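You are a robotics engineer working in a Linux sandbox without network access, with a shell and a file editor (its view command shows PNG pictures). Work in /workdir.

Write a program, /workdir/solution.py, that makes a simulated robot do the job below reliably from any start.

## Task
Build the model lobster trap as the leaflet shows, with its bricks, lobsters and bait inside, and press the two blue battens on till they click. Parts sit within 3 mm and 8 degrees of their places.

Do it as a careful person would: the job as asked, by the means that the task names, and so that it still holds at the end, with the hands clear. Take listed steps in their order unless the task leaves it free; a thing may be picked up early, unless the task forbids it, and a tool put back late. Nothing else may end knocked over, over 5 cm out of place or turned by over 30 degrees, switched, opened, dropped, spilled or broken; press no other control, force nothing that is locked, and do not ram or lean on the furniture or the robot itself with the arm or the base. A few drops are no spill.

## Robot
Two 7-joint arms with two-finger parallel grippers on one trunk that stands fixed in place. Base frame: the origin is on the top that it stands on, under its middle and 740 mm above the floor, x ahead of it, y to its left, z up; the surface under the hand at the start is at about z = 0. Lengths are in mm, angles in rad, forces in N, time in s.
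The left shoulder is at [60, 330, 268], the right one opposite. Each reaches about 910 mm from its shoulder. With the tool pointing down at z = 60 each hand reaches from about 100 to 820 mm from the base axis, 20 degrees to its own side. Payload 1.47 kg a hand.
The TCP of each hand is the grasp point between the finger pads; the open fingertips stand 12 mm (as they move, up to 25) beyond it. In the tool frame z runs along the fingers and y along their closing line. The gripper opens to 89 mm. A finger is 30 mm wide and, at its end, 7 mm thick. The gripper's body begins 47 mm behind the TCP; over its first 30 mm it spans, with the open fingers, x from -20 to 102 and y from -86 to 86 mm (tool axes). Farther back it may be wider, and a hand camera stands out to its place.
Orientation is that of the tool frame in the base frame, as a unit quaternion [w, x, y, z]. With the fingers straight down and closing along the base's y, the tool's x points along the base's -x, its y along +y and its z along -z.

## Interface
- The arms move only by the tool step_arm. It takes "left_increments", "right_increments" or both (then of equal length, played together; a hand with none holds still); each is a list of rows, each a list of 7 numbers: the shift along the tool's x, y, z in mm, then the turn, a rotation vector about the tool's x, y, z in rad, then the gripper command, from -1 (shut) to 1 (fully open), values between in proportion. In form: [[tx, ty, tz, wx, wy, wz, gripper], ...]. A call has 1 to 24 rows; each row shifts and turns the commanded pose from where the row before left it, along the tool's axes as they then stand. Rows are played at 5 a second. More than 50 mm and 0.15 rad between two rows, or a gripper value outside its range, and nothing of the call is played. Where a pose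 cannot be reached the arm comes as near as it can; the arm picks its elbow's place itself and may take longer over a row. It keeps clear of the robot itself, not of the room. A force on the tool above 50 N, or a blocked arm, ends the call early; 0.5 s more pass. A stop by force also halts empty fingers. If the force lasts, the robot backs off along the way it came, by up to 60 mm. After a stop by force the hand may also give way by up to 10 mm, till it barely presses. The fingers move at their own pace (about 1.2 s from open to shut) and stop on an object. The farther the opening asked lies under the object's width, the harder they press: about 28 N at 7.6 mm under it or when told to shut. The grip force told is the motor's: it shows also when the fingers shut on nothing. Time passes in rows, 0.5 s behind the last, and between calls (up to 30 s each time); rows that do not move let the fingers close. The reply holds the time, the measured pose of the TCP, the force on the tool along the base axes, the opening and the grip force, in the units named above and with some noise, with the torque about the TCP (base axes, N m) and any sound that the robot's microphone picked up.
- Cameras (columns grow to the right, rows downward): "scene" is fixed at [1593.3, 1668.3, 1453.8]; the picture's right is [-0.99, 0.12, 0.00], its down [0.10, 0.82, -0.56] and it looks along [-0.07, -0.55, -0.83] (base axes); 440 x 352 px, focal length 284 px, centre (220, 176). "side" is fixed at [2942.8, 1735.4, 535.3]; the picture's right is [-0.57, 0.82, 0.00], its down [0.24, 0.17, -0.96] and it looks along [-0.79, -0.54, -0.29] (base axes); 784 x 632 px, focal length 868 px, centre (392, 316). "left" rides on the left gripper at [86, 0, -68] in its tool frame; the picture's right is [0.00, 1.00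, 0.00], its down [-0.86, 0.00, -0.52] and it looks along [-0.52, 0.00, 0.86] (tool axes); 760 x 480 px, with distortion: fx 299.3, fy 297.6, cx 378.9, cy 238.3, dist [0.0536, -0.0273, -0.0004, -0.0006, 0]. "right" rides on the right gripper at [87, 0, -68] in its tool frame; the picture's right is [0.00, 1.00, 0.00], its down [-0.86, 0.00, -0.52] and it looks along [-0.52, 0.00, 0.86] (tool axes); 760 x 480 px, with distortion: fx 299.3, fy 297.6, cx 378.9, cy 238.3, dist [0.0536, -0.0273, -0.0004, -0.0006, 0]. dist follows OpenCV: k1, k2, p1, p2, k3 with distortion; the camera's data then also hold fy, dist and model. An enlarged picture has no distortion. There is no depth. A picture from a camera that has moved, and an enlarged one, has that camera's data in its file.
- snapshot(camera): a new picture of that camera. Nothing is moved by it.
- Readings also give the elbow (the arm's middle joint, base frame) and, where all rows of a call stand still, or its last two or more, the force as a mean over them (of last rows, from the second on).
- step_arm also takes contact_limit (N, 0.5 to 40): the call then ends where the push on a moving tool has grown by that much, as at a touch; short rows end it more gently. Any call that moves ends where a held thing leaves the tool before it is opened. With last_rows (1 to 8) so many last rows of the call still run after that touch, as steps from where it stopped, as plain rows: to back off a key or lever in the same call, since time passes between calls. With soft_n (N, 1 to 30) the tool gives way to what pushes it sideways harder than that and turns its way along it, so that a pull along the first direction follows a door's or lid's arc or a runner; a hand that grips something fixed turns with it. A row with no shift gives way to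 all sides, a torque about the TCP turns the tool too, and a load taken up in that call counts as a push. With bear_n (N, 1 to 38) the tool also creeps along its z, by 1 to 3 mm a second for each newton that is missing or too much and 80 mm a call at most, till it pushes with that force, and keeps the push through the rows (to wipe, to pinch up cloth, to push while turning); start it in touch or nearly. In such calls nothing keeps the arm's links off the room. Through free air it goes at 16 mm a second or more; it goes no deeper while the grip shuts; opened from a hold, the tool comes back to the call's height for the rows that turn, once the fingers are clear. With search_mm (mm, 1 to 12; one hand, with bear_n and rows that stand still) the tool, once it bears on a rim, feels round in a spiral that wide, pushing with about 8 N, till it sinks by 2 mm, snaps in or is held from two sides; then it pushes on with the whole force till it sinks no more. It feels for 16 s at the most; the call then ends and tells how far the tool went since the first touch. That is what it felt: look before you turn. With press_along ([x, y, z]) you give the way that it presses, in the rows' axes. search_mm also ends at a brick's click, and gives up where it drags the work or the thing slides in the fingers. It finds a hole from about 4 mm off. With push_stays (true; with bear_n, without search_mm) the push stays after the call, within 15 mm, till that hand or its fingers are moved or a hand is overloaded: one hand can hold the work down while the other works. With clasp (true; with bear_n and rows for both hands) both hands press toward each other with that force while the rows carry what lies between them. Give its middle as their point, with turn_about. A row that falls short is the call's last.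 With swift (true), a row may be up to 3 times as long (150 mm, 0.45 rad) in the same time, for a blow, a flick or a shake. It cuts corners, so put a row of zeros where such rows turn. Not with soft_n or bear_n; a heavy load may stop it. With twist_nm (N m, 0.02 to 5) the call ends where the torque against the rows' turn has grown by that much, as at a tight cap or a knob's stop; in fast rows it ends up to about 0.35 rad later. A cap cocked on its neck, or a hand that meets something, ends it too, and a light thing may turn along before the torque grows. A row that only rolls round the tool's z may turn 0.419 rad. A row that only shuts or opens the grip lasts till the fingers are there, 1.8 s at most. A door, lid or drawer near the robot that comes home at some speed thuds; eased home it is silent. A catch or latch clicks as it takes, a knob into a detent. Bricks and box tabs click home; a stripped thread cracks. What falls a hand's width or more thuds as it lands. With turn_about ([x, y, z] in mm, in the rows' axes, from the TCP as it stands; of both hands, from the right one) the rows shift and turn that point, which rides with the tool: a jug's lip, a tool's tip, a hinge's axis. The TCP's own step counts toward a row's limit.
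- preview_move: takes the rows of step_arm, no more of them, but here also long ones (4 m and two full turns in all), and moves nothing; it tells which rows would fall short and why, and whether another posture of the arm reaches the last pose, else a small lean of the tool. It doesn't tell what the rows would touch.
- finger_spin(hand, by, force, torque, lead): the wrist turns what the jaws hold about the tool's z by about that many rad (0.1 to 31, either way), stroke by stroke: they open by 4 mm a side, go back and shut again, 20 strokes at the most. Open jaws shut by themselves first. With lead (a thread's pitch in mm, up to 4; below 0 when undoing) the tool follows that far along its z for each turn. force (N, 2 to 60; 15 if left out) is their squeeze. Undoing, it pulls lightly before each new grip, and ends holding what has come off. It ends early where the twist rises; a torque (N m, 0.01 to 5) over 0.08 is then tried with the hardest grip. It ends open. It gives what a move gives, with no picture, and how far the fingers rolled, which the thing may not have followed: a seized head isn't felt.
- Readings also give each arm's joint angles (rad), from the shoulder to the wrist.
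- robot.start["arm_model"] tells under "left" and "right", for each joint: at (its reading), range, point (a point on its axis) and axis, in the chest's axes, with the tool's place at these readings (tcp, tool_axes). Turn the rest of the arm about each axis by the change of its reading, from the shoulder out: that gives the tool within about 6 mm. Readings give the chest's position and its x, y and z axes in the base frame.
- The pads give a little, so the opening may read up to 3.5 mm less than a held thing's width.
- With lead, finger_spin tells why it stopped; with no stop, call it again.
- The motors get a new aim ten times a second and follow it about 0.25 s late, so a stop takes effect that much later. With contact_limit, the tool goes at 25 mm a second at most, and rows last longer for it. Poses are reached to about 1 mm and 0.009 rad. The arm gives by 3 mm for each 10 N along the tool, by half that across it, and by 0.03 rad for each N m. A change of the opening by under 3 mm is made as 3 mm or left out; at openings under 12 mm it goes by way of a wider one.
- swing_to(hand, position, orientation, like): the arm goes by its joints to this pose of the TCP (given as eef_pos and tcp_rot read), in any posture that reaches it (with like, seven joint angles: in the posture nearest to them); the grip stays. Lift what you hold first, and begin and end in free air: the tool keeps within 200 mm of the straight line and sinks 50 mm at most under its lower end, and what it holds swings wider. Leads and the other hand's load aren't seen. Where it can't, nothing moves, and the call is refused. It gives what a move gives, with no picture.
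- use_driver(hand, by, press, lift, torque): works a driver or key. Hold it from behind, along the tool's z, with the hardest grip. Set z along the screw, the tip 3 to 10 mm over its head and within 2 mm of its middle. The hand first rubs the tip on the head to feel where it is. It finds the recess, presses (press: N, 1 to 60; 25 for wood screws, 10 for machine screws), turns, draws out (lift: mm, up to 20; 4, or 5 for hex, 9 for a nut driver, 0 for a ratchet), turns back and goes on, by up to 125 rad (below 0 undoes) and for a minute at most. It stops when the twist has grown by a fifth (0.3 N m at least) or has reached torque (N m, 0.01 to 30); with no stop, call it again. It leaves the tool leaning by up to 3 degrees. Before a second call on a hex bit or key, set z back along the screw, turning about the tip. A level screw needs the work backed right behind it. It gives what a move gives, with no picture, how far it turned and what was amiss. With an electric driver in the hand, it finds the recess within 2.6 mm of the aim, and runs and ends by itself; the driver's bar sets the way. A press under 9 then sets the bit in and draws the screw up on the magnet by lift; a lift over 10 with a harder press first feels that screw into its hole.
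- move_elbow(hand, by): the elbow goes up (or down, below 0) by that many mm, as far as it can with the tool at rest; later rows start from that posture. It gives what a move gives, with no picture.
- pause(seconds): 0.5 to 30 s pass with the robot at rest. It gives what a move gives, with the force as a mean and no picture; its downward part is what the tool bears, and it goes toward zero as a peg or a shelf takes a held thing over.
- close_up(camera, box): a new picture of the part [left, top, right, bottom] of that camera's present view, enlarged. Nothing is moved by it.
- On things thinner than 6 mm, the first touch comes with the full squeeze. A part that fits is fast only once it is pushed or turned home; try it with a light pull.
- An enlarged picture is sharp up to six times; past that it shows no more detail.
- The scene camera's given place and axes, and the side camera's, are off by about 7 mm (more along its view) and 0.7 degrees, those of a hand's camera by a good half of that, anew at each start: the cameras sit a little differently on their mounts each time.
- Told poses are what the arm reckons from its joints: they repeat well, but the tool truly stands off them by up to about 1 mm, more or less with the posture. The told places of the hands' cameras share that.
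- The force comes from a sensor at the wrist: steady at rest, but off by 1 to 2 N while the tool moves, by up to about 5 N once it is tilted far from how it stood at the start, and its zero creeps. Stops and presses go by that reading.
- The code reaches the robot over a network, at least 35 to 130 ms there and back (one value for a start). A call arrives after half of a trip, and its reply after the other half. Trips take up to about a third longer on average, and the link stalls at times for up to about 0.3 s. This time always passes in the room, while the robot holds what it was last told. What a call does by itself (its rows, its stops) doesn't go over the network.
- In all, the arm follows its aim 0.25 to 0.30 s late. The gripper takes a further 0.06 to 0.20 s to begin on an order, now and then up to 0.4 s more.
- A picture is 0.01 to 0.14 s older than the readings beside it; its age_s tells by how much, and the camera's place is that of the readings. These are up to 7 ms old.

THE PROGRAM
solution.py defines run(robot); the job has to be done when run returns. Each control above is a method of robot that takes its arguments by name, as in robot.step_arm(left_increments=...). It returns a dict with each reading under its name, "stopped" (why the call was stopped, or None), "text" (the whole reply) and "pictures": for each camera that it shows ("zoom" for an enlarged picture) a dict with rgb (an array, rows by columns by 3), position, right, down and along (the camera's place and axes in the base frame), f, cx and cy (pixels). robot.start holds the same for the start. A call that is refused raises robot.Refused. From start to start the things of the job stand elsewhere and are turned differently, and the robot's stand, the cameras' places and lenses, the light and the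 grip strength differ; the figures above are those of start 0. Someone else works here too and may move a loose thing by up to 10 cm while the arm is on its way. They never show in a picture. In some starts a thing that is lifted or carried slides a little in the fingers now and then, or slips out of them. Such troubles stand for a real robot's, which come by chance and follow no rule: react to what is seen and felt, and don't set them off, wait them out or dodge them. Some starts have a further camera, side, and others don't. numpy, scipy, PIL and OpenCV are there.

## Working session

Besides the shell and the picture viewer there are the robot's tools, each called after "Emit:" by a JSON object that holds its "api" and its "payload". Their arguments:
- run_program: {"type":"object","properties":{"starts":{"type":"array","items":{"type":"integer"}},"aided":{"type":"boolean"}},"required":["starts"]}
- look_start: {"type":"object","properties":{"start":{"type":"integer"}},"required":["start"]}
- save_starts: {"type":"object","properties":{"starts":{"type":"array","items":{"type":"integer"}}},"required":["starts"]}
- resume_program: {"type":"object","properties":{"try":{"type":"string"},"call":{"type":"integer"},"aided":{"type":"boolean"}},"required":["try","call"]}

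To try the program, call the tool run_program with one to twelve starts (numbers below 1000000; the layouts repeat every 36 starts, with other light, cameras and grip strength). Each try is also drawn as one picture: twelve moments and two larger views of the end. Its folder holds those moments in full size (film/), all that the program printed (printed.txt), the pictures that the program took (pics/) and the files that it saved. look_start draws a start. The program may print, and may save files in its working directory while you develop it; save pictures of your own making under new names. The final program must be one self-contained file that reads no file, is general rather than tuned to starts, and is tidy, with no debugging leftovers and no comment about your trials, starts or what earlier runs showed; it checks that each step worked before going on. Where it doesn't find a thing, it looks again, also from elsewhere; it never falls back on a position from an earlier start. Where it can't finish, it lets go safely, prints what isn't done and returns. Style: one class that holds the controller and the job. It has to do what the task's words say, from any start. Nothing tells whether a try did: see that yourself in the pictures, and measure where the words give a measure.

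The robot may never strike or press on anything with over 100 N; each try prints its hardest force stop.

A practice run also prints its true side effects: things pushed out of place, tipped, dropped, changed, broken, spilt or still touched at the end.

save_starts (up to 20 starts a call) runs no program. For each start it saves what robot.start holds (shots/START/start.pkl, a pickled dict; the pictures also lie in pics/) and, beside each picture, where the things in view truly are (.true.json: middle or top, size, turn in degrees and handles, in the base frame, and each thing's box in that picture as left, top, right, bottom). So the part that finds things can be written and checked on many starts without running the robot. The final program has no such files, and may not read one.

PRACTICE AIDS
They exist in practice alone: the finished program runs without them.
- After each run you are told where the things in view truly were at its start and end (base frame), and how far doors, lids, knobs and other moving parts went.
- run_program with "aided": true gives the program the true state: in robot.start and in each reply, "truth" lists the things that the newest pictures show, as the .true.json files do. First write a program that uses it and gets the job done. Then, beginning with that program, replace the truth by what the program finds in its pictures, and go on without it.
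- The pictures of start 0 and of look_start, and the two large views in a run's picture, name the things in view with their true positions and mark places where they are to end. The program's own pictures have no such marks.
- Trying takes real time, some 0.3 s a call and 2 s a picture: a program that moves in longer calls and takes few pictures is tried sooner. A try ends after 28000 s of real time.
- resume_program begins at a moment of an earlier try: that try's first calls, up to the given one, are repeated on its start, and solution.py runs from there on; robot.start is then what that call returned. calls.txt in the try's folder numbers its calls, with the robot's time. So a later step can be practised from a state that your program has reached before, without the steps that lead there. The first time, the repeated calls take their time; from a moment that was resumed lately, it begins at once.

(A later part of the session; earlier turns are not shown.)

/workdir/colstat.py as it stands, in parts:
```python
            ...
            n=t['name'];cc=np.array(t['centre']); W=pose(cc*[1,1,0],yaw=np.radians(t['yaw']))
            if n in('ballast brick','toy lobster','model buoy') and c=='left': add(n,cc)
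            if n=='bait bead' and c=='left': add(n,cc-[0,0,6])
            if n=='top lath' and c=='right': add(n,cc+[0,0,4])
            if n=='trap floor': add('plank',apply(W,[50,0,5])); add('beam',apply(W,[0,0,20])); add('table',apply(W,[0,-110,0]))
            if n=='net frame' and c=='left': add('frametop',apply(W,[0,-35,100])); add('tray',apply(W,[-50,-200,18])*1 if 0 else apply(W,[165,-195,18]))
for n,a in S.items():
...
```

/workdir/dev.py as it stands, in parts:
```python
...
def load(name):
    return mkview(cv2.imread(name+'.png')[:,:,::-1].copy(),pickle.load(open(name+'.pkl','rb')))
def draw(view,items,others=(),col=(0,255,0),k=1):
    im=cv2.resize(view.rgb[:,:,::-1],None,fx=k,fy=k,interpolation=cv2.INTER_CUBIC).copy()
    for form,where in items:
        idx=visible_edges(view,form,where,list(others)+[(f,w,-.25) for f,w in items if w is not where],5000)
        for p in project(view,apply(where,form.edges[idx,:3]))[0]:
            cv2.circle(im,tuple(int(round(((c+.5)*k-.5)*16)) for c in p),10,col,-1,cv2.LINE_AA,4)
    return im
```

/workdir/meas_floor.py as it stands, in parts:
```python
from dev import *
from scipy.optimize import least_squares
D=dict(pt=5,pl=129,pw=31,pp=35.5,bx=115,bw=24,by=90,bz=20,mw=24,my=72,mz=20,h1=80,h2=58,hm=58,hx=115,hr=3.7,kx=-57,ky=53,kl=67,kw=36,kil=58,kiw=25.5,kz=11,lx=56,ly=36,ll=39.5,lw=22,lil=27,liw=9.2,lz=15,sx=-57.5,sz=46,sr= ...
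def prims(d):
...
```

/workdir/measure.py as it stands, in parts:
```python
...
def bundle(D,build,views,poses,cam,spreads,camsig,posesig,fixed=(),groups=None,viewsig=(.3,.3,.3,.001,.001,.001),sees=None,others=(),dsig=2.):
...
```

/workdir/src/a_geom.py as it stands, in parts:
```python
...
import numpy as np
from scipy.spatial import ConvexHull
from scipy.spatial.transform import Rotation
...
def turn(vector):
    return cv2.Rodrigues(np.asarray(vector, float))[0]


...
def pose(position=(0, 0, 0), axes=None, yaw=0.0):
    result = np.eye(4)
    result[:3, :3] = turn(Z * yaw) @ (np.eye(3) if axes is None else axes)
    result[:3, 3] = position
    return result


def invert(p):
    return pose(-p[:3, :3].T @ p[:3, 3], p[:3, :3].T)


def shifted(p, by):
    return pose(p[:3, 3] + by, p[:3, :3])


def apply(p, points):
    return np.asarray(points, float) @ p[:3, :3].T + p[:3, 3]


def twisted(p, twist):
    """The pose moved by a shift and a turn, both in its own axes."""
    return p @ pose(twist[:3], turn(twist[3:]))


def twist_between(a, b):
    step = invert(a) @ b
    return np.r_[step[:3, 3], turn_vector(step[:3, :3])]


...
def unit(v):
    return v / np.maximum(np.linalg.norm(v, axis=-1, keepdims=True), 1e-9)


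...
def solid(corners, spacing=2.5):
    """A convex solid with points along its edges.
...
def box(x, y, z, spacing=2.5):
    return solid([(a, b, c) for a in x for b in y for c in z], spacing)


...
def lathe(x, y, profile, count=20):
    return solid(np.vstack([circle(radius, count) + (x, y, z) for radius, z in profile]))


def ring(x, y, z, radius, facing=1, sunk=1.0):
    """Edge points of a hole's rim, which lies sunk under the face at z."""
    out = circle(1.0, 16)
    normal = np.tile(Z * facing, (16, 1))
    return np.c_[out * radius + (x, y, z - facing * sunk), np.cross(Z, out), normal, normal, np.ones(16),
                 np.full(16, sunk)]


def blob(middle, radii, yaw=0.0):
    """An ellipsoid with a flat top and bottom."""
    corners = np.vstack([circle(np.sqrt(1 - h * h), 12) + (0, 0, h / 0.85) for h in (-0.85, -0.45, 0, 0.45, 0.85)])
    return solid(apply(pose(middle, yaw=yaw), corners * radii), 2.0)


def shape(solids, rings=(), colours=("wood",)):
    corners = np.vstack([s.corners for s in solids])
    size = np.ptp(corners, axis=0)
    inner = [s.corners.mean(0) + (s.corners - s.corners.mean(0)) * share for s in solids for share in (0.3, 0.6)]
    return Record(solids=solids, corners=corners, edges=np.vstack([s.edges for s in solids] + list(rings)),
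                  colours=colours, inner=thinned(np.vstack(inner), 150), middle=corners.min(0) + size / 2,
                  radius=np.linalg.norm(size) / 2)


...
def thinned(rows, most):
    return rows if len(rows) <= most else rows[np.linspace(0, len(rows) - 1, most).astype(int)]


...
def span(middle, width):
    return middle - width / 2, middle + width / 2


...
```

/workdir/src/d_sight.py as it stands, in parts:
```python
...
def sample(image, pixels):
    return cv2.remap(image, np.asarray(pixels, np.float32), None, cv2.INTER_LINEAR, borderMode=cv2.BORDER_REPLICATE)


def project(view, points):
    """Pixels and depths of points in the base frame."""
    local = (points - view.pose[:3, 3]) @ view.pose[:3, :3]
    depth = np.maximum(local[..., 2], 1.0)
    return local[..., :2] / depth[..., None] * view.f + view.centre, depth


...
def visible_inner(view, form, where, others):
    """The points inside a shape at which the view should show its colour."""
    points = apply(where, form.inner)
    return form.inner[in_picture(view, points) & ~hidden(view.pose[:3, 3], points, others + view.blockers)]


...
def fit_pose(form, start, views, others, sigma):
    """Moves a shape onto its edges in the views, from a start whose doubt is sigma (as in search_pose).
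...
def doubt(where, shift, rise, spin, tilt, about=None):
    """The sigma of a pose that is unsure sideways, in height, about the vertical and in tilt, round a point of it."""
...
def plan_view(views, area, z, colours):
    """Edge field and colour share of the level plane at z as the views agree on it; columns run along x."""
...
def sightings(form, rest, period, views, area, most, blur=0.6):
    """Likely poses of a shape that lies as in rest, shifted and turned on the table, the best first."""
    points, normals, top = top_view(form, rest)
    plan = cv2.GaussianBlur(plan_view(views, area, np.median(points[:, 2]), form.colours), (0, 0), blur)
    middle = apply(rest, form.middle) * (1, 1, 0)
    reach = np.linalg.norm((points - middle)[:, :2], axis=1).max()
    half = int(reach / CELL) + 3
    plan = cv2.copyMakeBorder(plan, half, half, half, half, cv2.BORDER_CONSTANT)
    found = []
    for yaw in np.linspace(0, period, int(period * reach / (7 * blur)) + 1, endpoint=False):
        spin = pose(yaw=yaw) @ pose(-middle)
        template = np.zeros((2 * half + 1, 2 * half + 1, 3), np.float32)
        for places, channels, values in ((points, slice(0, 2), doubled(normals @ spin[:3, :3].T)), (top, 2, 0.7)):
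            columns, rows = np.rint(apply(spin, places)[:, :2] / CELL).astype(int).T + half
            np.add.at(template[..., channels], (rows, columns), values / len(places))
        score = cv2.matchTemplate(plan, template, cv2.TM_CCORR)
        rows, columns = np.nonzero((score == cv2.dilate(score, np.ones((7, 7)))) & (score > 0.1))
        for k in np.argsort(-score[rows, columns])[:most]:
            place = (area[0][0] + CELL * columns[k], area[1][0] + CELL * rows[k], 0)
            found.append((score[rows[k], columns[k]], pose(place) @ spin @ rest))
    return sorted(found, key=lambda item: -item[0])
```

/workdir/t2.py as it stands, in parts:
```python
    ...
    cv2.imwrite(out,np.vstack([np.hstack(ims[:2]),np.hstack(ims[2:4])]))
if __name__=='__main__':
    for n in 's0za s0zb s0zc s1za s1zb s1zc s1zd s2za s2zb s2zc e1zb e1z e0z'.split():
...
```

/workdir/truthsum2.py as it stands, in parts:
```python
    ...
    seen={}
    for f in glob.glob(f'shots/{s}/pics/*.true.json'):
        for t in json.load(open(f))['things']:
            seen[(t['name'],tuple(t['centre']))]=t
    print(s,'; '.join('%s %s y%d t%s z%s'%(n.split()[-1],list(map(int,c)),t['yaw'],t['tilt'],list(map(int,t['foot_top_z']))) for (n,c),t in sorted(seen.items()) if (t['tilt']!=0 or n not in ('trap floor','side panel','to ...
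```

View /workdir/v/a.png

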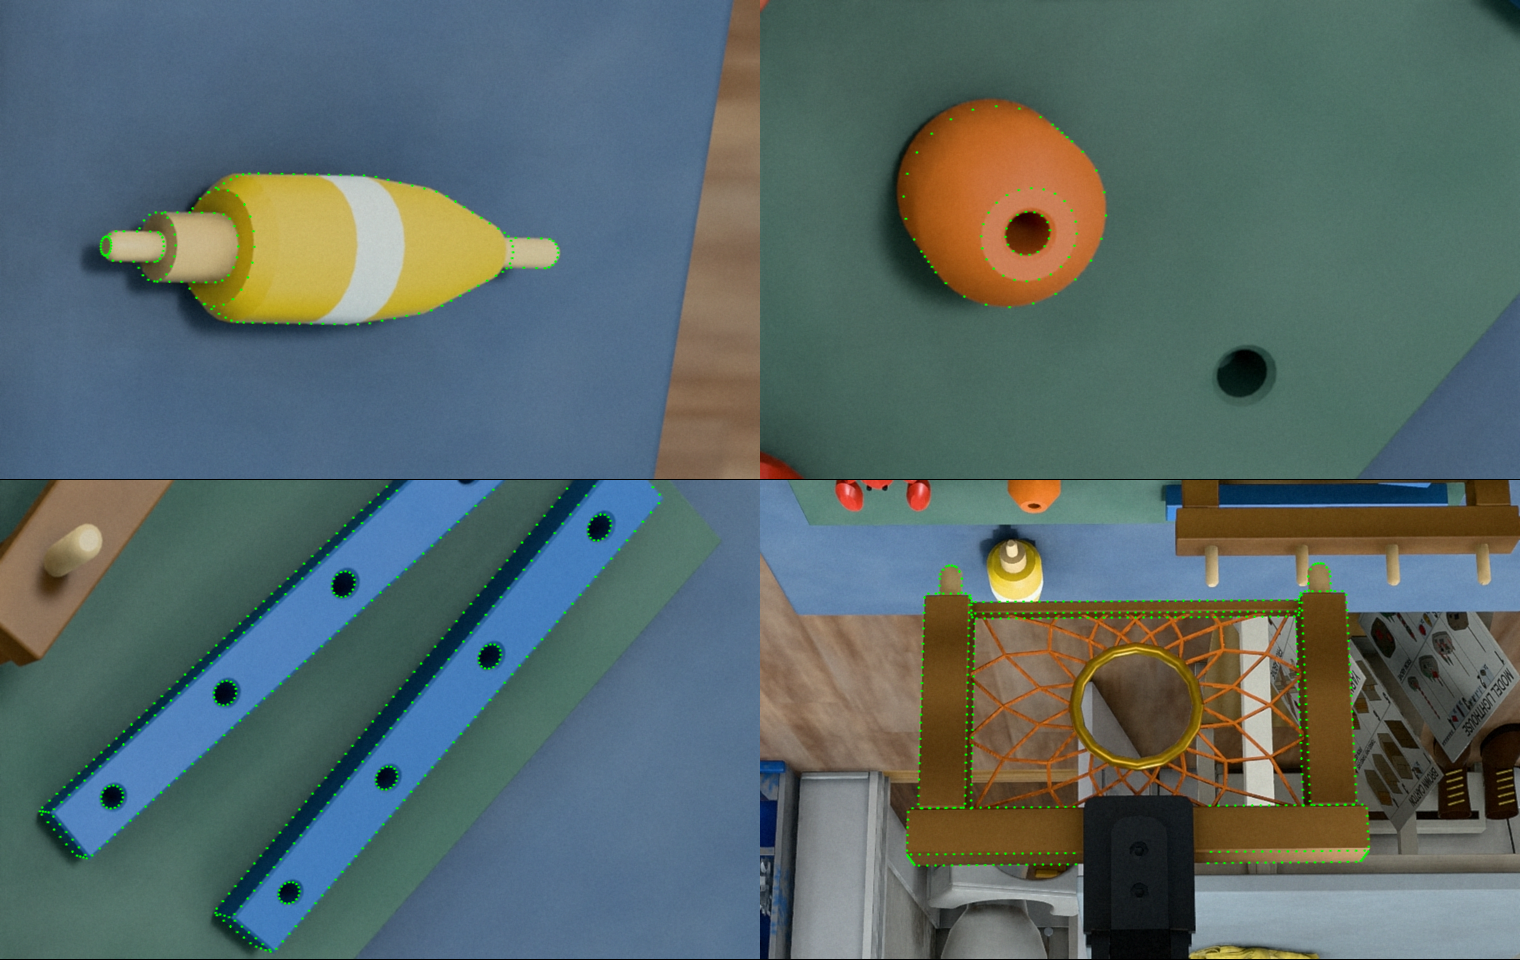

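```bash
cd /workdir
cat > src/b_parts.py <<'EOF'


# ---------------------------------------------------------------- the kit (each part's origin lies where it is seated)

SIDES = (-1, 1)
PEGS = (-54, -18, 18, 54)
TRAY_TOP = 18


def floor_shape():
    solids = [box((-129, 129), span(35.5 * n, 31), (0, 5)) for n in range(-2, 3)]
    solids += [box(span(x, 24), (-y, y), (5, 20)) for x, y in ((-115, 90), (0, 72), (115, 90))]
    for x, y, outer, inner, top in ((-57.4, 53, (67.3, 35.6), (57.6, 25.4), 11), (56, 36, (39.8, 22), (27, 9.3), 15)):
        for middle in (-y, y):
            for s in SIDES:
                solids += [box(span(x, outer[0]), (middle + s * inner[1] / 2, middle + s * outer[1] / 2), (5, top)),
                           box((x + s * inner[0] / 2, x + s * outer[0] / 2), span(middle, outer[1]), (5, top))]
    holes = [(x, s * y) for s in SIDES for x, y in ((-115, 80), (-115, 58), (0, 58), (115, 58), (115, 80))]
    return shape(solids + [lathe(-57.5, 0, [(2, 5), (2, 44), (1, 46)], 8)], [ring(x, y, 20, 3.8) for x, y in holes])


def posts(apart, thickness, height):
    return [part for x in (-apart, apart) for part in (box(span(x, 14), span(0, thickness), (0, height)),
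                                                       lathe(x, 0, [(2.2, -12), (3.5, -9.5), (3.5, 0)], 12))]


def frame_shape(rails, pegs, rings):
    return shape(posts(58, 16, 68) + [box((-68, 68), (-8, 8), (68, 82))] + [box((-51, 51), (-2, 2), z) for z in rails]
                 + [lathe(x, 0, [(2.5, 82), (2.5, 96), (1.5, 98)], 12) for x in pegs], rings)


def strip_shape(length, width, height, holes, radius, colours):
    rings = [ring(x, 0, z, radius, facing, 0.7) for x in holes for z, facing in ((height, 1), (0, -1))]
    return shape([box(span(0, length), span(0, width), (0, height))], rings, colours)


def lobster_shape():
    solids = [blob((3.1, 0, 7.8), (17, 10.6, 6.9)), blob((-16.3, 0, 6.1), (6.3, 9.4, 6.4)),
              blob((-22.3, 0, 5.3), (6.3, 8.8, 5.5)), blob((-28.3, 0, 4.5), (6.3, 8.2, 4.7)),
              blob((-35.3, 0, 2.4), (5.6, 11.2, 2.6)), box((-12, 12), (-3.9, 3.9), (-9, 2))]
    for s in SIDES:
        solids += [blob((17, s * 11.4, 3.8), (8, 2.6, 2.8), s * 0.75), blob((30.4, s * 15.8, 4.8), (11, 6, 4.6), s * -0.22)]
    return shape(solids, colours=("lobster", "brick"))


def buoy_shape():
    profiles = ([(2, -10), (3, -8), (3, 0)], [(7, 0), (7, 12.3)], [(3, 69.5), (3, 80)],
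                [(11.8, 12.3), (15, 18), (15, 42), (12.3, 54.5), (4.5, 69.5)])
    form = shape([lathe(0, 0, profile) for profile in profiles], colours=("buoy", "paper", "wood"))
    form.hue = ("buoy",)
    return form


def leaflet_shape():
    sheet = solid([(x - back, y, z) for x, z in ((0, 0), (-170, 262)) for y in (-216, 216) for back in (0, 3)], 6)
    return shape([sheet, box((-192, 0), (-216, 216), (0, 2), 6)], colours=("paper",))


def half_turns(form, axes):
    """The moves that map a shape onto itself: none, and half turns about axes through its middle."""
    return [pose()] + [pose(form.middle) @ pose(axes=turn(axis * np.pi)) @ pose(-form.middle) for axis in axes]


def lying(form, turns, supports=(0, TRAY_TOP)):
    """The poses of a shape that is turned so and lies on the table or a tray."""
    return [pose(Z * (z - (form.corners @ turn(vector)[2]).min()), turn(vector)) for vector in turns for z in supports]


def kind(name, form, seats=(), flips=(), usual=(), fallen=(), grips=(), entry=0.0, round_=False):
    """A sort of thing: where it goes in the trap, how it may lie, where it can be gripped and at what height
    over its seat it starts to engage. A grip is the closing axis, the width there and the face to be pinched."""
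    return Record(name=name, shape=form, seats=list(seats), flips=half_turns(form, flips), usual=list(usual),
                  fallen=list(fallen), grips=grips, entry=entry, round=round_)


def make_kinds():
    level, side, end, over = Z * 0, X * np.pi / 2, Y * np.pi / 2, X * np.pi
    slotted, across = [pose(Z * TRAY_TOP)], np.pi / 2
    bead = shape([lathe(0, 0, [(6, 0), (8.7, 3), (12, 8), (12, 20), (8.7, 25), (6, 28)])],
                 [ring(0, 0, 28, 2.8, 1, 0.7), ring(0, 0, 0, 2.8, -1, 0.7)], ("bead", "brick"))
    brick = shape([box((-28, 28), (-12, 12), (0, 18))], colours=("brick", "lobster"))
    panel = shape(posts(115, 11, 80) + [box((-108, 108), (-2.5, 2.5), (z, z + 16)) for z in (4, 34, 64)])
    end_frame, net_frame = frame_shape([(6, 22), (37, 53)], PEGS, []), frame_shape([(0, 4)], [], [ring(0, 0, 82, 3.3)])
    lath = strip_shape(256, 18, 8, (-115, 115), 3.05, ("wood",))
    batten = strip_shape(136, 16, 10, PEGS, 2.8, ("batten",))
    lobster, buoy = lobster_shape(), buoy_shape()
    return {k.name: k for k in (
        kind("floor", floor_shape(), usual=[pose()]),
        kind("leaflet", leaflet_shape(), usual=[pose()]),
        kind("tray", shape([box((-164, 164), (-134, 134), (0, TRAY_TOP), 5)], colours=("tray",)), flips=[Z], usual=[pose()]),
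        kind("bead", bead, [pose((-57.5, 0, 5))], [X], lying(bead, [level]), lying(bead, [end]), round_=True),
        kind("lobster", lobster, [pose((56, s * 36, 15)) for s in SIDES], [], slotted,
             lying(lobster, [X * 0.45, X * -0.45, over, side, -side])),
        kind("brick", brick, [pose((-57.4, s * 53, 5)) for s in SIDES], [X, Y, Z], lying(brick, [level, side]),
             lying(brick, [end])),
        kind("side panel", panel, [pose((0, s * 80, 20)) for s in SIDES], [Z], slotted, lying(panel, [side])),
        kind("end frame", end_frame, [pose((s * 115, 0, 20), yaw=across) for s in SIDES], [Z], slotted,
             lying(end_frame, [side])),
        kind("net frame", net_frame, [pose((0, 0, 20), yaw=across)], [Z], slotted, lying(net_frame, [side])),
        kind("lath", lath, [pose((0, y, 102)) for y in PEGS], [X, Y, Z], [pose(Z * 26)], lying(lath, [level, side])),
        kind("buoy", buoy, [pose((0, 0, 102))], [], slotted + lying(buoy, [end]), round_=True),
        kind("batten", batten, [pose((s * 115, 0, 110), yaw=across) for s in SIDES], [X, Y, Z], lying(batten, [level]),
             lying(batten, [side])))}


KINDS = make_kinds()
EOF
python3 - <<'EOF'
s=open('/workdir/src/a_geom.py').read()
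s=s.replace("colours=colours, inner=","colours=colours, hue=colours[:1], inner=")
open('/workdir/src/a_geom.py','w').write(s)
s=open('/workdir/src/b_parts.py').read()
s=s.replace('''    form = shape([lathe(0, 0, profile) for profile in profiles], colours=("buoy", "paper", "wood"))
    form.hue = ("buoy",)
    return form
''','''    return shape([lathe(0, 0, profile) for profile in profiles], colours=("buoy", "paper", "wood"))
''')
open('/workdir/src/b_parts.py','w').write(s)
s=open('/workdir/src/d_sight.py').read()
s=s.replace("plan_view(views, area, np.median(points[:, 2]), form.colours)","plan_view(views, area, np.median(points[:, 2]), form.hue)")
s+='''

def pose_gap(sort, first, second):
    """How far (mm) a part's corners lie apart in two poses, in its nearest like turn."""
    corners = sort.shape.corners * (0, 0, 1) if sort.round else sort.shape.corners
    return min(np.linalg.norm(apply(first @ flip, corners) - apply(second, corners), axis=1).max() for flip in sort.flips)


def overlap(form, where, bodies):
    """Whether a shape runs well into one of the bodies."""
    points = apply(where, np.vstack([form.inner, thinned(form.edges[:, :3], 300)]))
    for body, place, *_ in bodies:
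        if np.linalg.norm(apply(place, body.middle) - apply(where, form.middle)) < body.radius + form.radius:
            local = apply(invert(place), points)
            depth = np.min([(local @ part.planes[:, :3].T + part.planes[:, 3]).max(1) for part in body.solids], axis=0)
            if (depth < -1.5).mean() > 0.02 or (depth < 2).mean() > 0.6:
                return True
    return False


def standing_doubt(sort, where, shift, loose):
    """The sigma of a thing on the table; a loose one may also lean."""
    spin = 0 if sort.round and abs(where[2, 2]) > 0.9 else min(1.3 * shift / sort.shape.radius, 0.2)
    rise, tilt = (4, min(7 / sort.shape.radius, 0.25)) if loose else (0.3, 0.004)
    return doubt(where, shift, rise, spin, tilt, sort.shape.middle)


def grade(fit):
    return fit.share + 0.4 * fit.tint


def settle(sort, fit, views, others):
    """A freely fitted part, refitted as lying in one of its resting ways where the views allow that."""
    middle, options = apply(fit.pose, sort.shape.middle), []
    for rest in sort.usual + sort.fallen:
        for flip in sort.flips:
            axes = (fit.pose @ flip)[:3, :3]
            if sort.round and abs(rest[2, 2]) < 0.5:
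                axes = axes @ turn(Z * (np.arctan2(axes[2, 1], axes[2, 0]) - np.arctan2(rest[2, 1], rest[2, 0])))
            up = axes @ rest[2, :3]
            height = apply(rest, sort.shape.middle)[2]
            if up[2] > 0.97 and abs(height - middle[2]) < 4:
                axes = turn(unit(np.cross(up, Z)) * np.arccos(min(up[2], 1))) @ axes
                options.append((up[2], pose(np.r_[middle[:2], height] - axes @ sort.shape.middle, axes)))
    if options:
        start = max(options, key=lambda option: option[0])[1]
        flat = fit_pose(sort.shape, start, views, others, standing_doubt(sort, start, 1.5, False))
        if grade(flat) > grade(fit) - 0.04:
            return flat
    return fit


def locate(sort, count, rests, views, area, others, blur=0.6):
    """The best fits of up to count things of a sort that run into none of the other bodies."""
    form, starts = sort.shape, []
    for rest in rests:
        upright_ = abs(rest[2, 2]) > 0.9
        mirrored = any(np.allclose((rest @ flip @ invert(rest))[:3, :3], turn(Z * np.pi), atol=0.01) for flip in sort.flips)
        period = 0 if sort.round and upright_ else np.pi if mirrored else 2 * np.pi
        picked = []
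        for score, where in sightings(form, rest, period, views, area, 3 * count + 6, blur)[:300]:
            if all(pose_gap(sort, where, earlier) > 8 + 0.1 * form.radius for _, earlier in picked):
                if not overlap(form, where, others):
                    picked.append((score, where))
                    if len(picked) == 2 * count + 2:
                        break
        starts += picked
    loose, fits = form.radius < 75 and form.hue != ("wood",), []
    for score, where in sorted(starts, key=lambda start: -start[0])[:3 * count + 3]:
        fit = fit_pose(form, where, views, others, standing_doubt(sort, where, 4 * blur, loose))
        fits.append(settle(sort, fit, views, others) if loose else fit)
        fits[-1].score = score
    chosen = []
    for fit in sorted(fits, key=grade, reverse=True):
        if not overlap(form, fit.pose, others + [(form, earlier.pose) for earlier in chosen]):
            chosen.append(fit)
    return chosen


def mount_errors(sights, floor):
    """The twists by which the two cameras sit off their told places, and the floor's pose.

    Sights are (hand, told camera pose, the floor's fit in that picture).
    """
    hands = sorted({hand for hand, _, _ in sights})
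    weights = []
    for _, told, fit in sights:
        step = invert(fit.pose) @ told
        carry = np.block([[step[:3, :3], np.cross(step[:3, 3], step[:3, :3].T).T], [np.zeros((3, 3)), step[:3, :3]]])
        arm = carry * np.repeat([0.4, 0.0008], 3)
        weights.append(np.linalg.cholesky(np.linalg.inv(np.linalg.inv(fit.evidence + np.eye(6) * 1e-4) + arm @ arm.T)).T)

    def misses(values):
        mounts, place = dict(zip(hands, values[3:].reshape(-1, 6))), twisted(floor, np.r_[values[:2], 0, 0, 0, values[2]])
        rows = [weight @ twist_between(fit.pose, told @ invert(twisted(told, mounts[hand])) @ place)
                for (hand, told, fit), weight in zip(sights, weights)]
        return np.concatenate(rows + [mount / np.repeat([4, 0.008], 3) / 2 for mount in mounts.values()])

    scales = np.r_[1, 1, 0.005, np.tile(np.repeat([1, 0.002], 3), len(hands))]
    values = least_squares(misses, np.zeros(len(scales)), x_scale=scales, loss="soft_l1").x
    return dict(zip(hands, values[3:].reshape(-1, 6))), twisted(floor, np.r_[values[:2], 0, 0, 0, values[2]])
'''
open('/workdir/src/d_sight.py','w').write(s)
s=open('/workdir/src/a_geom.py').read()
s=s.replace("from scipy.spatial import ConvexHull","from scipy.optimize import least_squares\nfrom scipy.spatial import ConvexHull")
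open('/workdir/src/a_geom.py','w').write(s)
EOF
cat > t_survey.py <<'EOF'
from dev import *
import time,glob
AREA=((60,920),(-720,760))
NAMES={'trap floor':'floor','top lath':'lath','ballast brick':'brick','toy lobster':'lobster','bait bead':'bead','model buoy':'buoy'}
def truth(s):
    seen={}
    for f in glob.glob(f'shots/{s}/pics/*.true.json'):
        for t in json.load(open(f))['things']: seen[(t['name'],tuple(t['centre']))]=t
    return [dict(t,name=NAMES.get(t['name'],t['name'])) for t in seen.values()]
def survey(s,run='009',verbose=True):
    V=[load('runs/%s_start%d/v%d'%(run,s,i)) for i in range(8)]; T=truth(s); t0=time.time()
    K=KINDS['floor']; fits=locate(K,1,K.usual,V,AREA,[],1.6); F=fits[0].pose
    sights=[]
    for v in V:
        f=fit_pose(K.shape,F,[v],[],doubt(F,6,.1,.012,.001))
        f=fit_pose(K.shape,f.pose,[v],[],doubt(F,1.5,2,.004,.006))
        if f.count>200 and f.share>.4: sights.append((v.hand,v.told,f))
    M,F=mount_errors(sights,F)
    for v in V: v.pose=twisted(v.told,M[v.hand])
    f=fit_pose(K.shape,F,V,[],doubt(F,.5,.1,.002,.001))
    line='%d floor %.2f->%.2f n%d'%(s,fits[0].share,f.share,len(sights)); known=[(K.shape,F,0)]; items=[]
    def rep(name,f):
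        c=apply(f.pose,KINDS[name].shape.middle); tt=[t for t in T if t['name']==name]
        d=min([np.linalg.norm(c-t['centre']) for t in tt],default=-1)
        return ' %.2f/%.2f%s%s'%(f.share,f.tint,'' if d<0 else '(%.1f)'%d,'' if d<3 else '!!')
    line+=rep('floor',f)
    for name,count in(('leaflet',1),('side panel',2),('end frame',2),('net frame',1),('lath',4),('buoy',1),('lobster',2),('bead',1),('brick',2),('batten',2),('tray',2)):
        K=KINDS[name]; t1=time.time(); fs=locate(K,count,K.usual,V,AREA,known if name!='tray' else known,2 if name in('leaflet','tray') else .6)
        line+=' | %s'%name[:5]+''.join(rep(name,f) for f in fs[:count])+(' [%.2f/%.2f]'%(fs[count].share,fs[count].tint) if len(fs)>count else '')+(' %.1fs'%(time.time()-t1) if verbose else '')
        known+=[(K.shape,f.pose,0) for f in fs[:count]]
    print(line,'%.0fs'%(time.time()-t0),flush=True)
    return V,known,M
if __name__=='__main__':
    for s in map(int,sys.argv[1:]):
        V,known,M=survey(s,verbose=len(sys.argv)<3)
    print(M)
    ims=[draw(V[i],[k[:2] for k in known]) for i in(0,3,4,7)]
    cv2.imwrite('v/a.png',np.vstack([np.hstack(ims[:2]),np.hstack(ims[2:])]))
EOF
python3 t_survey.py 10
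```

```text
10 floor 0.53->0.73 n8 0.73/0.72(1.1) | leafl 0.70/0.52 [0.52/0.54] 3.3s | side  0.69/0.33(0.7) 0.62/0.48(0.3) [0.26/0.62] 3.0s | end f 0.51/0.64(3.0)!! 0.49/0.51(0.9) [0.40/0.55] 2.5s | net f 0.30/0.72(559.4)!! [0.49/0.23] 2.3s | lath 0.72/0.80(1.4) 0.65/0.77(1.4) 0.63/0.75(2.5) 0.59/0.79(1.8) [0.44/0.82] 3.5s | buoy 0.85/0.95(0.6) [0.45/0.75] 4.3s | lobst 0.73/0.95(1.3) 0.68/0.95(1.1) 3.4s | bead 0.74/0.77(5.0)!! [0.31/0.83] 1.4s | brick 0.67/0.76(2.4) 0.49/0.61(10.1)!! [0.32/0.48] 4.1s | batte 0.81/0.76 0.71/0.60 [0.18/0.25] 5.3s | tray 0.73/0.77 0.55/0.90 3.0s 40s
{'left': array([ 0.9 , -1.62, -1.27,  0.  ,  0.01, -0.01]), 'right': array([ 0.65, -1.59,  8.08, -0.  , -0.  ,  0.01])}
```

View /workdir/v/a.png

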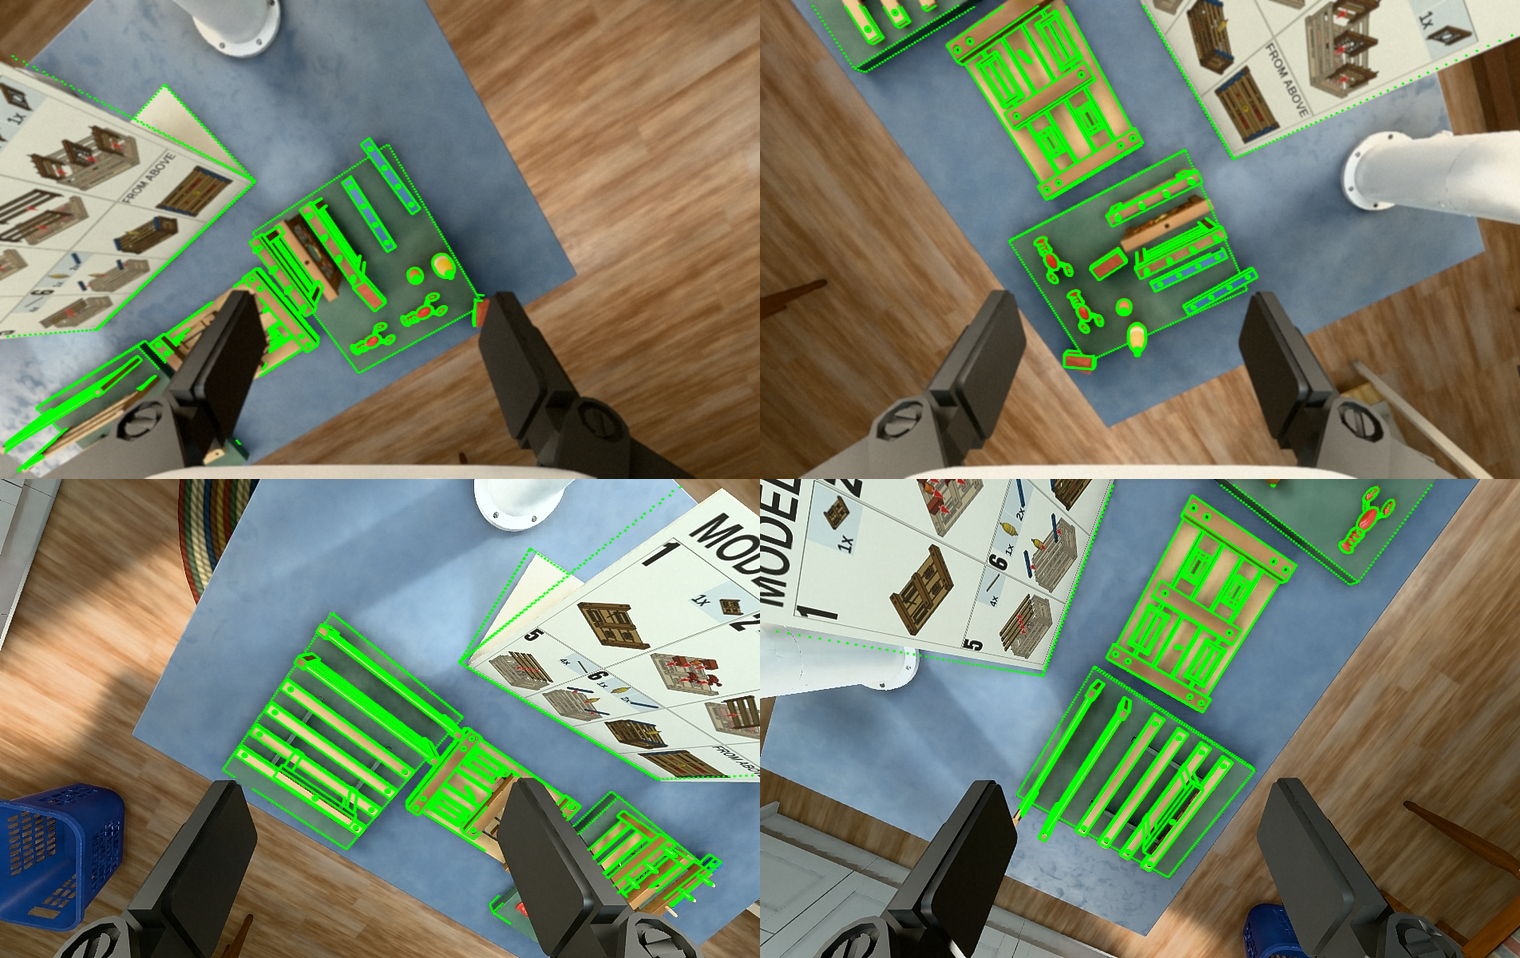

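```bash
cd /workdir && cat > t5.py <<'EOF'
from t_survey import *
from measure import bundle
cv2.setNumThreads(1)
out={}
for s in map(int,sys.argv[1:]):
    V=[load('runs/009_start%d/v%d'%(s,i)) for i in range(8)]; T=truth(s)
    def P(t):
        K=KINDS[t['name']]; yaw=np.radians(t['yaw']+(90 if 'frame' in t['name'] else 0)); W=pose(yaw=yaw); return shifted(W,t['centre']-apply(W,K.shape.middle))
    K=KINDS['floor']; F=P([t for t in T if t['name']=='floor'][0]); sights=[]
    for v in V:
        f=fit_pose(K.shape,F,[v],[],doubt(F,6,.1,.012,.001)); f=fit_pose(K.shape,f.pose,[v],[],doubt(F,1.5,2,.004,.006))
        if f.count>200 and f.share>.4: sights.append((v.hand,v.told,f))
    M,F=mount_errors(sights,F)
    for v in V: v.pose=twisted(v.told,M[v.hand])
    B=[(KINDS[t['name']].shape,P(t),0) for t in T if t['tilt']==0]; names=[t['name'] for t in T if t['tilt']==0]; ab={}
    for n,b in zip(names,B):
        for v in V:
            p=visible_inner(v,b[0],b[1],[o for o in B if o is not b])
            if len(p): c=np.log(sample(v.smooth,project(v,apply(b[1],p))[0][None])[0]+6); ab.setdefault(n,[]).append(np.c_[c[:,0]-c[:,1],c[:,2]-c[:,1],c[:,1]])
    out[s]=(M,F,{n:np.vstack(a) for n,a in ab.items()})
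pickle.dump(out,open('v/cal%s.pkl'%sys.argv[1],'wb'))
EOF
(python3 t5.py 0 1 2 3 4 5 & python3 t5.py 6 7 8 9 10 11; wait); cat > t6.py <<'EOF'
from t_survey import *
from measure import bundle
C={**pickle.load(open('v/cal0.pkl','rb')),**pickle.load(open('v/cal6.pkl','rb'))}
for n in C[1][2]:
    a=np.vstack([c[2][n] for c in C.values() if n in c[2]]); print('%-11s'%n,np.percentile(a[:,0],[5,25,50,75,95]),np.percentile(a[:,1],[5,25,50,75,95]),'%.2f'%np.corrcoef(a[:,0],a[:,1])[0,1])
for s in(3,10,1):
    V=[load('runs/009_start%d/v%d'%(s,i)) for i in range(8)]
    for v in V: v.told=v.pose=twisted(v.told,C[s][0][v.hand])
    def leaf(g): return shape([solid([(x-back,y,z) for x,z in((0,0),(-g.b,g.h)) for y in(-g.w,g.w) for back in(0,3)],6),box((-g.d,0),(-g.w,g.w),(0,2),6)],colours=('paper',))
    D=dict(b=165,h=262,w=213,d=190); K=KINDS['leaflet']; K.shape=leaf(Record(**D)); f=locate(K,1,K.usual,V,AREA,[],2)[0]
    bundle(D,leaf,V,[f.pose],np.zeros(6),[6,6,5,4,4,3,3,2,2,1,1],[.01]*3+[1e-4]*3,[5,5,.1,.001,.001,.02],dsig=8)
    tr=lambda g:shape([box((-g.l,g.l),(-g.w,g.w),(0,18),5)],colours=('tray',)); K=KINDS['tray']
    for f in locate(K,2,K.usual,V,AREA,[],2)[:2]: bundle(dict(l=164,w=134),tr,V,[f.pose],np.zeros(6),[4,4,3,3,2,2,1,1],[.01]*3+[1e-4]*3,[5,5,.1,.001,.001,.02],dsig=8)
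EOF
python3 t6.py | grep -v found
```

```text
floor       [0.17 0.23 0.26 0.3  0.39] [-0.71 -0.49 -0.41 -0.36 -0.3 ] -0.69
side panel  [-0.16  0.13  0.21  0.31  0.42] [-1.24 -0.83 -0.52 -0.36 -0.21] -0.72
lath        [0.11 0.14 0.16 0.19 0.28] [-0.4  -0.35 -0.32 -0.29 -0.25] -0.65
end frame   [0.   0.13 0.19 0.29 0.42] [-1.27 -0.67 -0.35 -0.27 -0.17] -0.78
net frame   [-0.1   0.28  0.38  0.44  0.55] [-1.42 -1.21 -1.   -0.52 -0.24] -0.76
lobster     [0.65 0.91 1.05 1.19 1.33] [-0.7  -0.46 -0.31 -0.2  -0.1 ] -0.79
brick       [0.59 0.63 0.66 0.7  0.78] [-0.57 -0.42 -0.34 -0.29 -0.24] -0.81
bead        [0.46 0.55 0.6  0.63 0.7 ] [-1.32 -1.03 -0.78 -0.6  -0.36] -0.79
buoy        [0.04 0.11 0.15 0.17 0.2 ] [-2.02 -1.35 -0.82 -0.44 -0.2 ] -0.54
b=151.92(0.65) h=271.20(1.04) w=210.76(0.31) d=193.53(1.19)
pose [ 354.09 -236.24    1.13] [49.89 -0.4  -0.05]
l=164.05(0.25) w=134.21(0.23)
pose [251.28 201.76  -0.24] [44.88  0.01  0.24]
l=164.72(0.25) w=134.31(0.23)
pose [ 687.21 -208.33   -0.32] [42.11  0.01 -0.3 ]
b=152.19(0.82) h=267.41(0.98) w=210.00(0.28) d=193.51(0.68)
pose [282.49 -19.73   0.42] [ 5.53 -0.11 -0.17]
l=164.78(0.30) w=134.22(0.22)
pose [498.88 264.76   0.03] [-2.5   0.14 -0.18]
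l=164.71(0.73) w=136.01(0.28)
pose [ 566.42 -329.64   -0.19] [176.89  -0.04   0.27]
b=149.50(3.97) h=270.56(7.02) w=210.22(0.27) d=192.79(0.61)
pose [270.34  13.31   1.  ] [-4.06 -0.33  0.02]
l=164.54(0.31) w=134.14(0.25)
pose [487.94 361.44  -0.28] [0.67 0.06 0.25]
l=164.41(0.82) w=135.28(0.25)
pose [ 562.19 -251.75   -0.15] [-2.22  0.02 -0.37]
```

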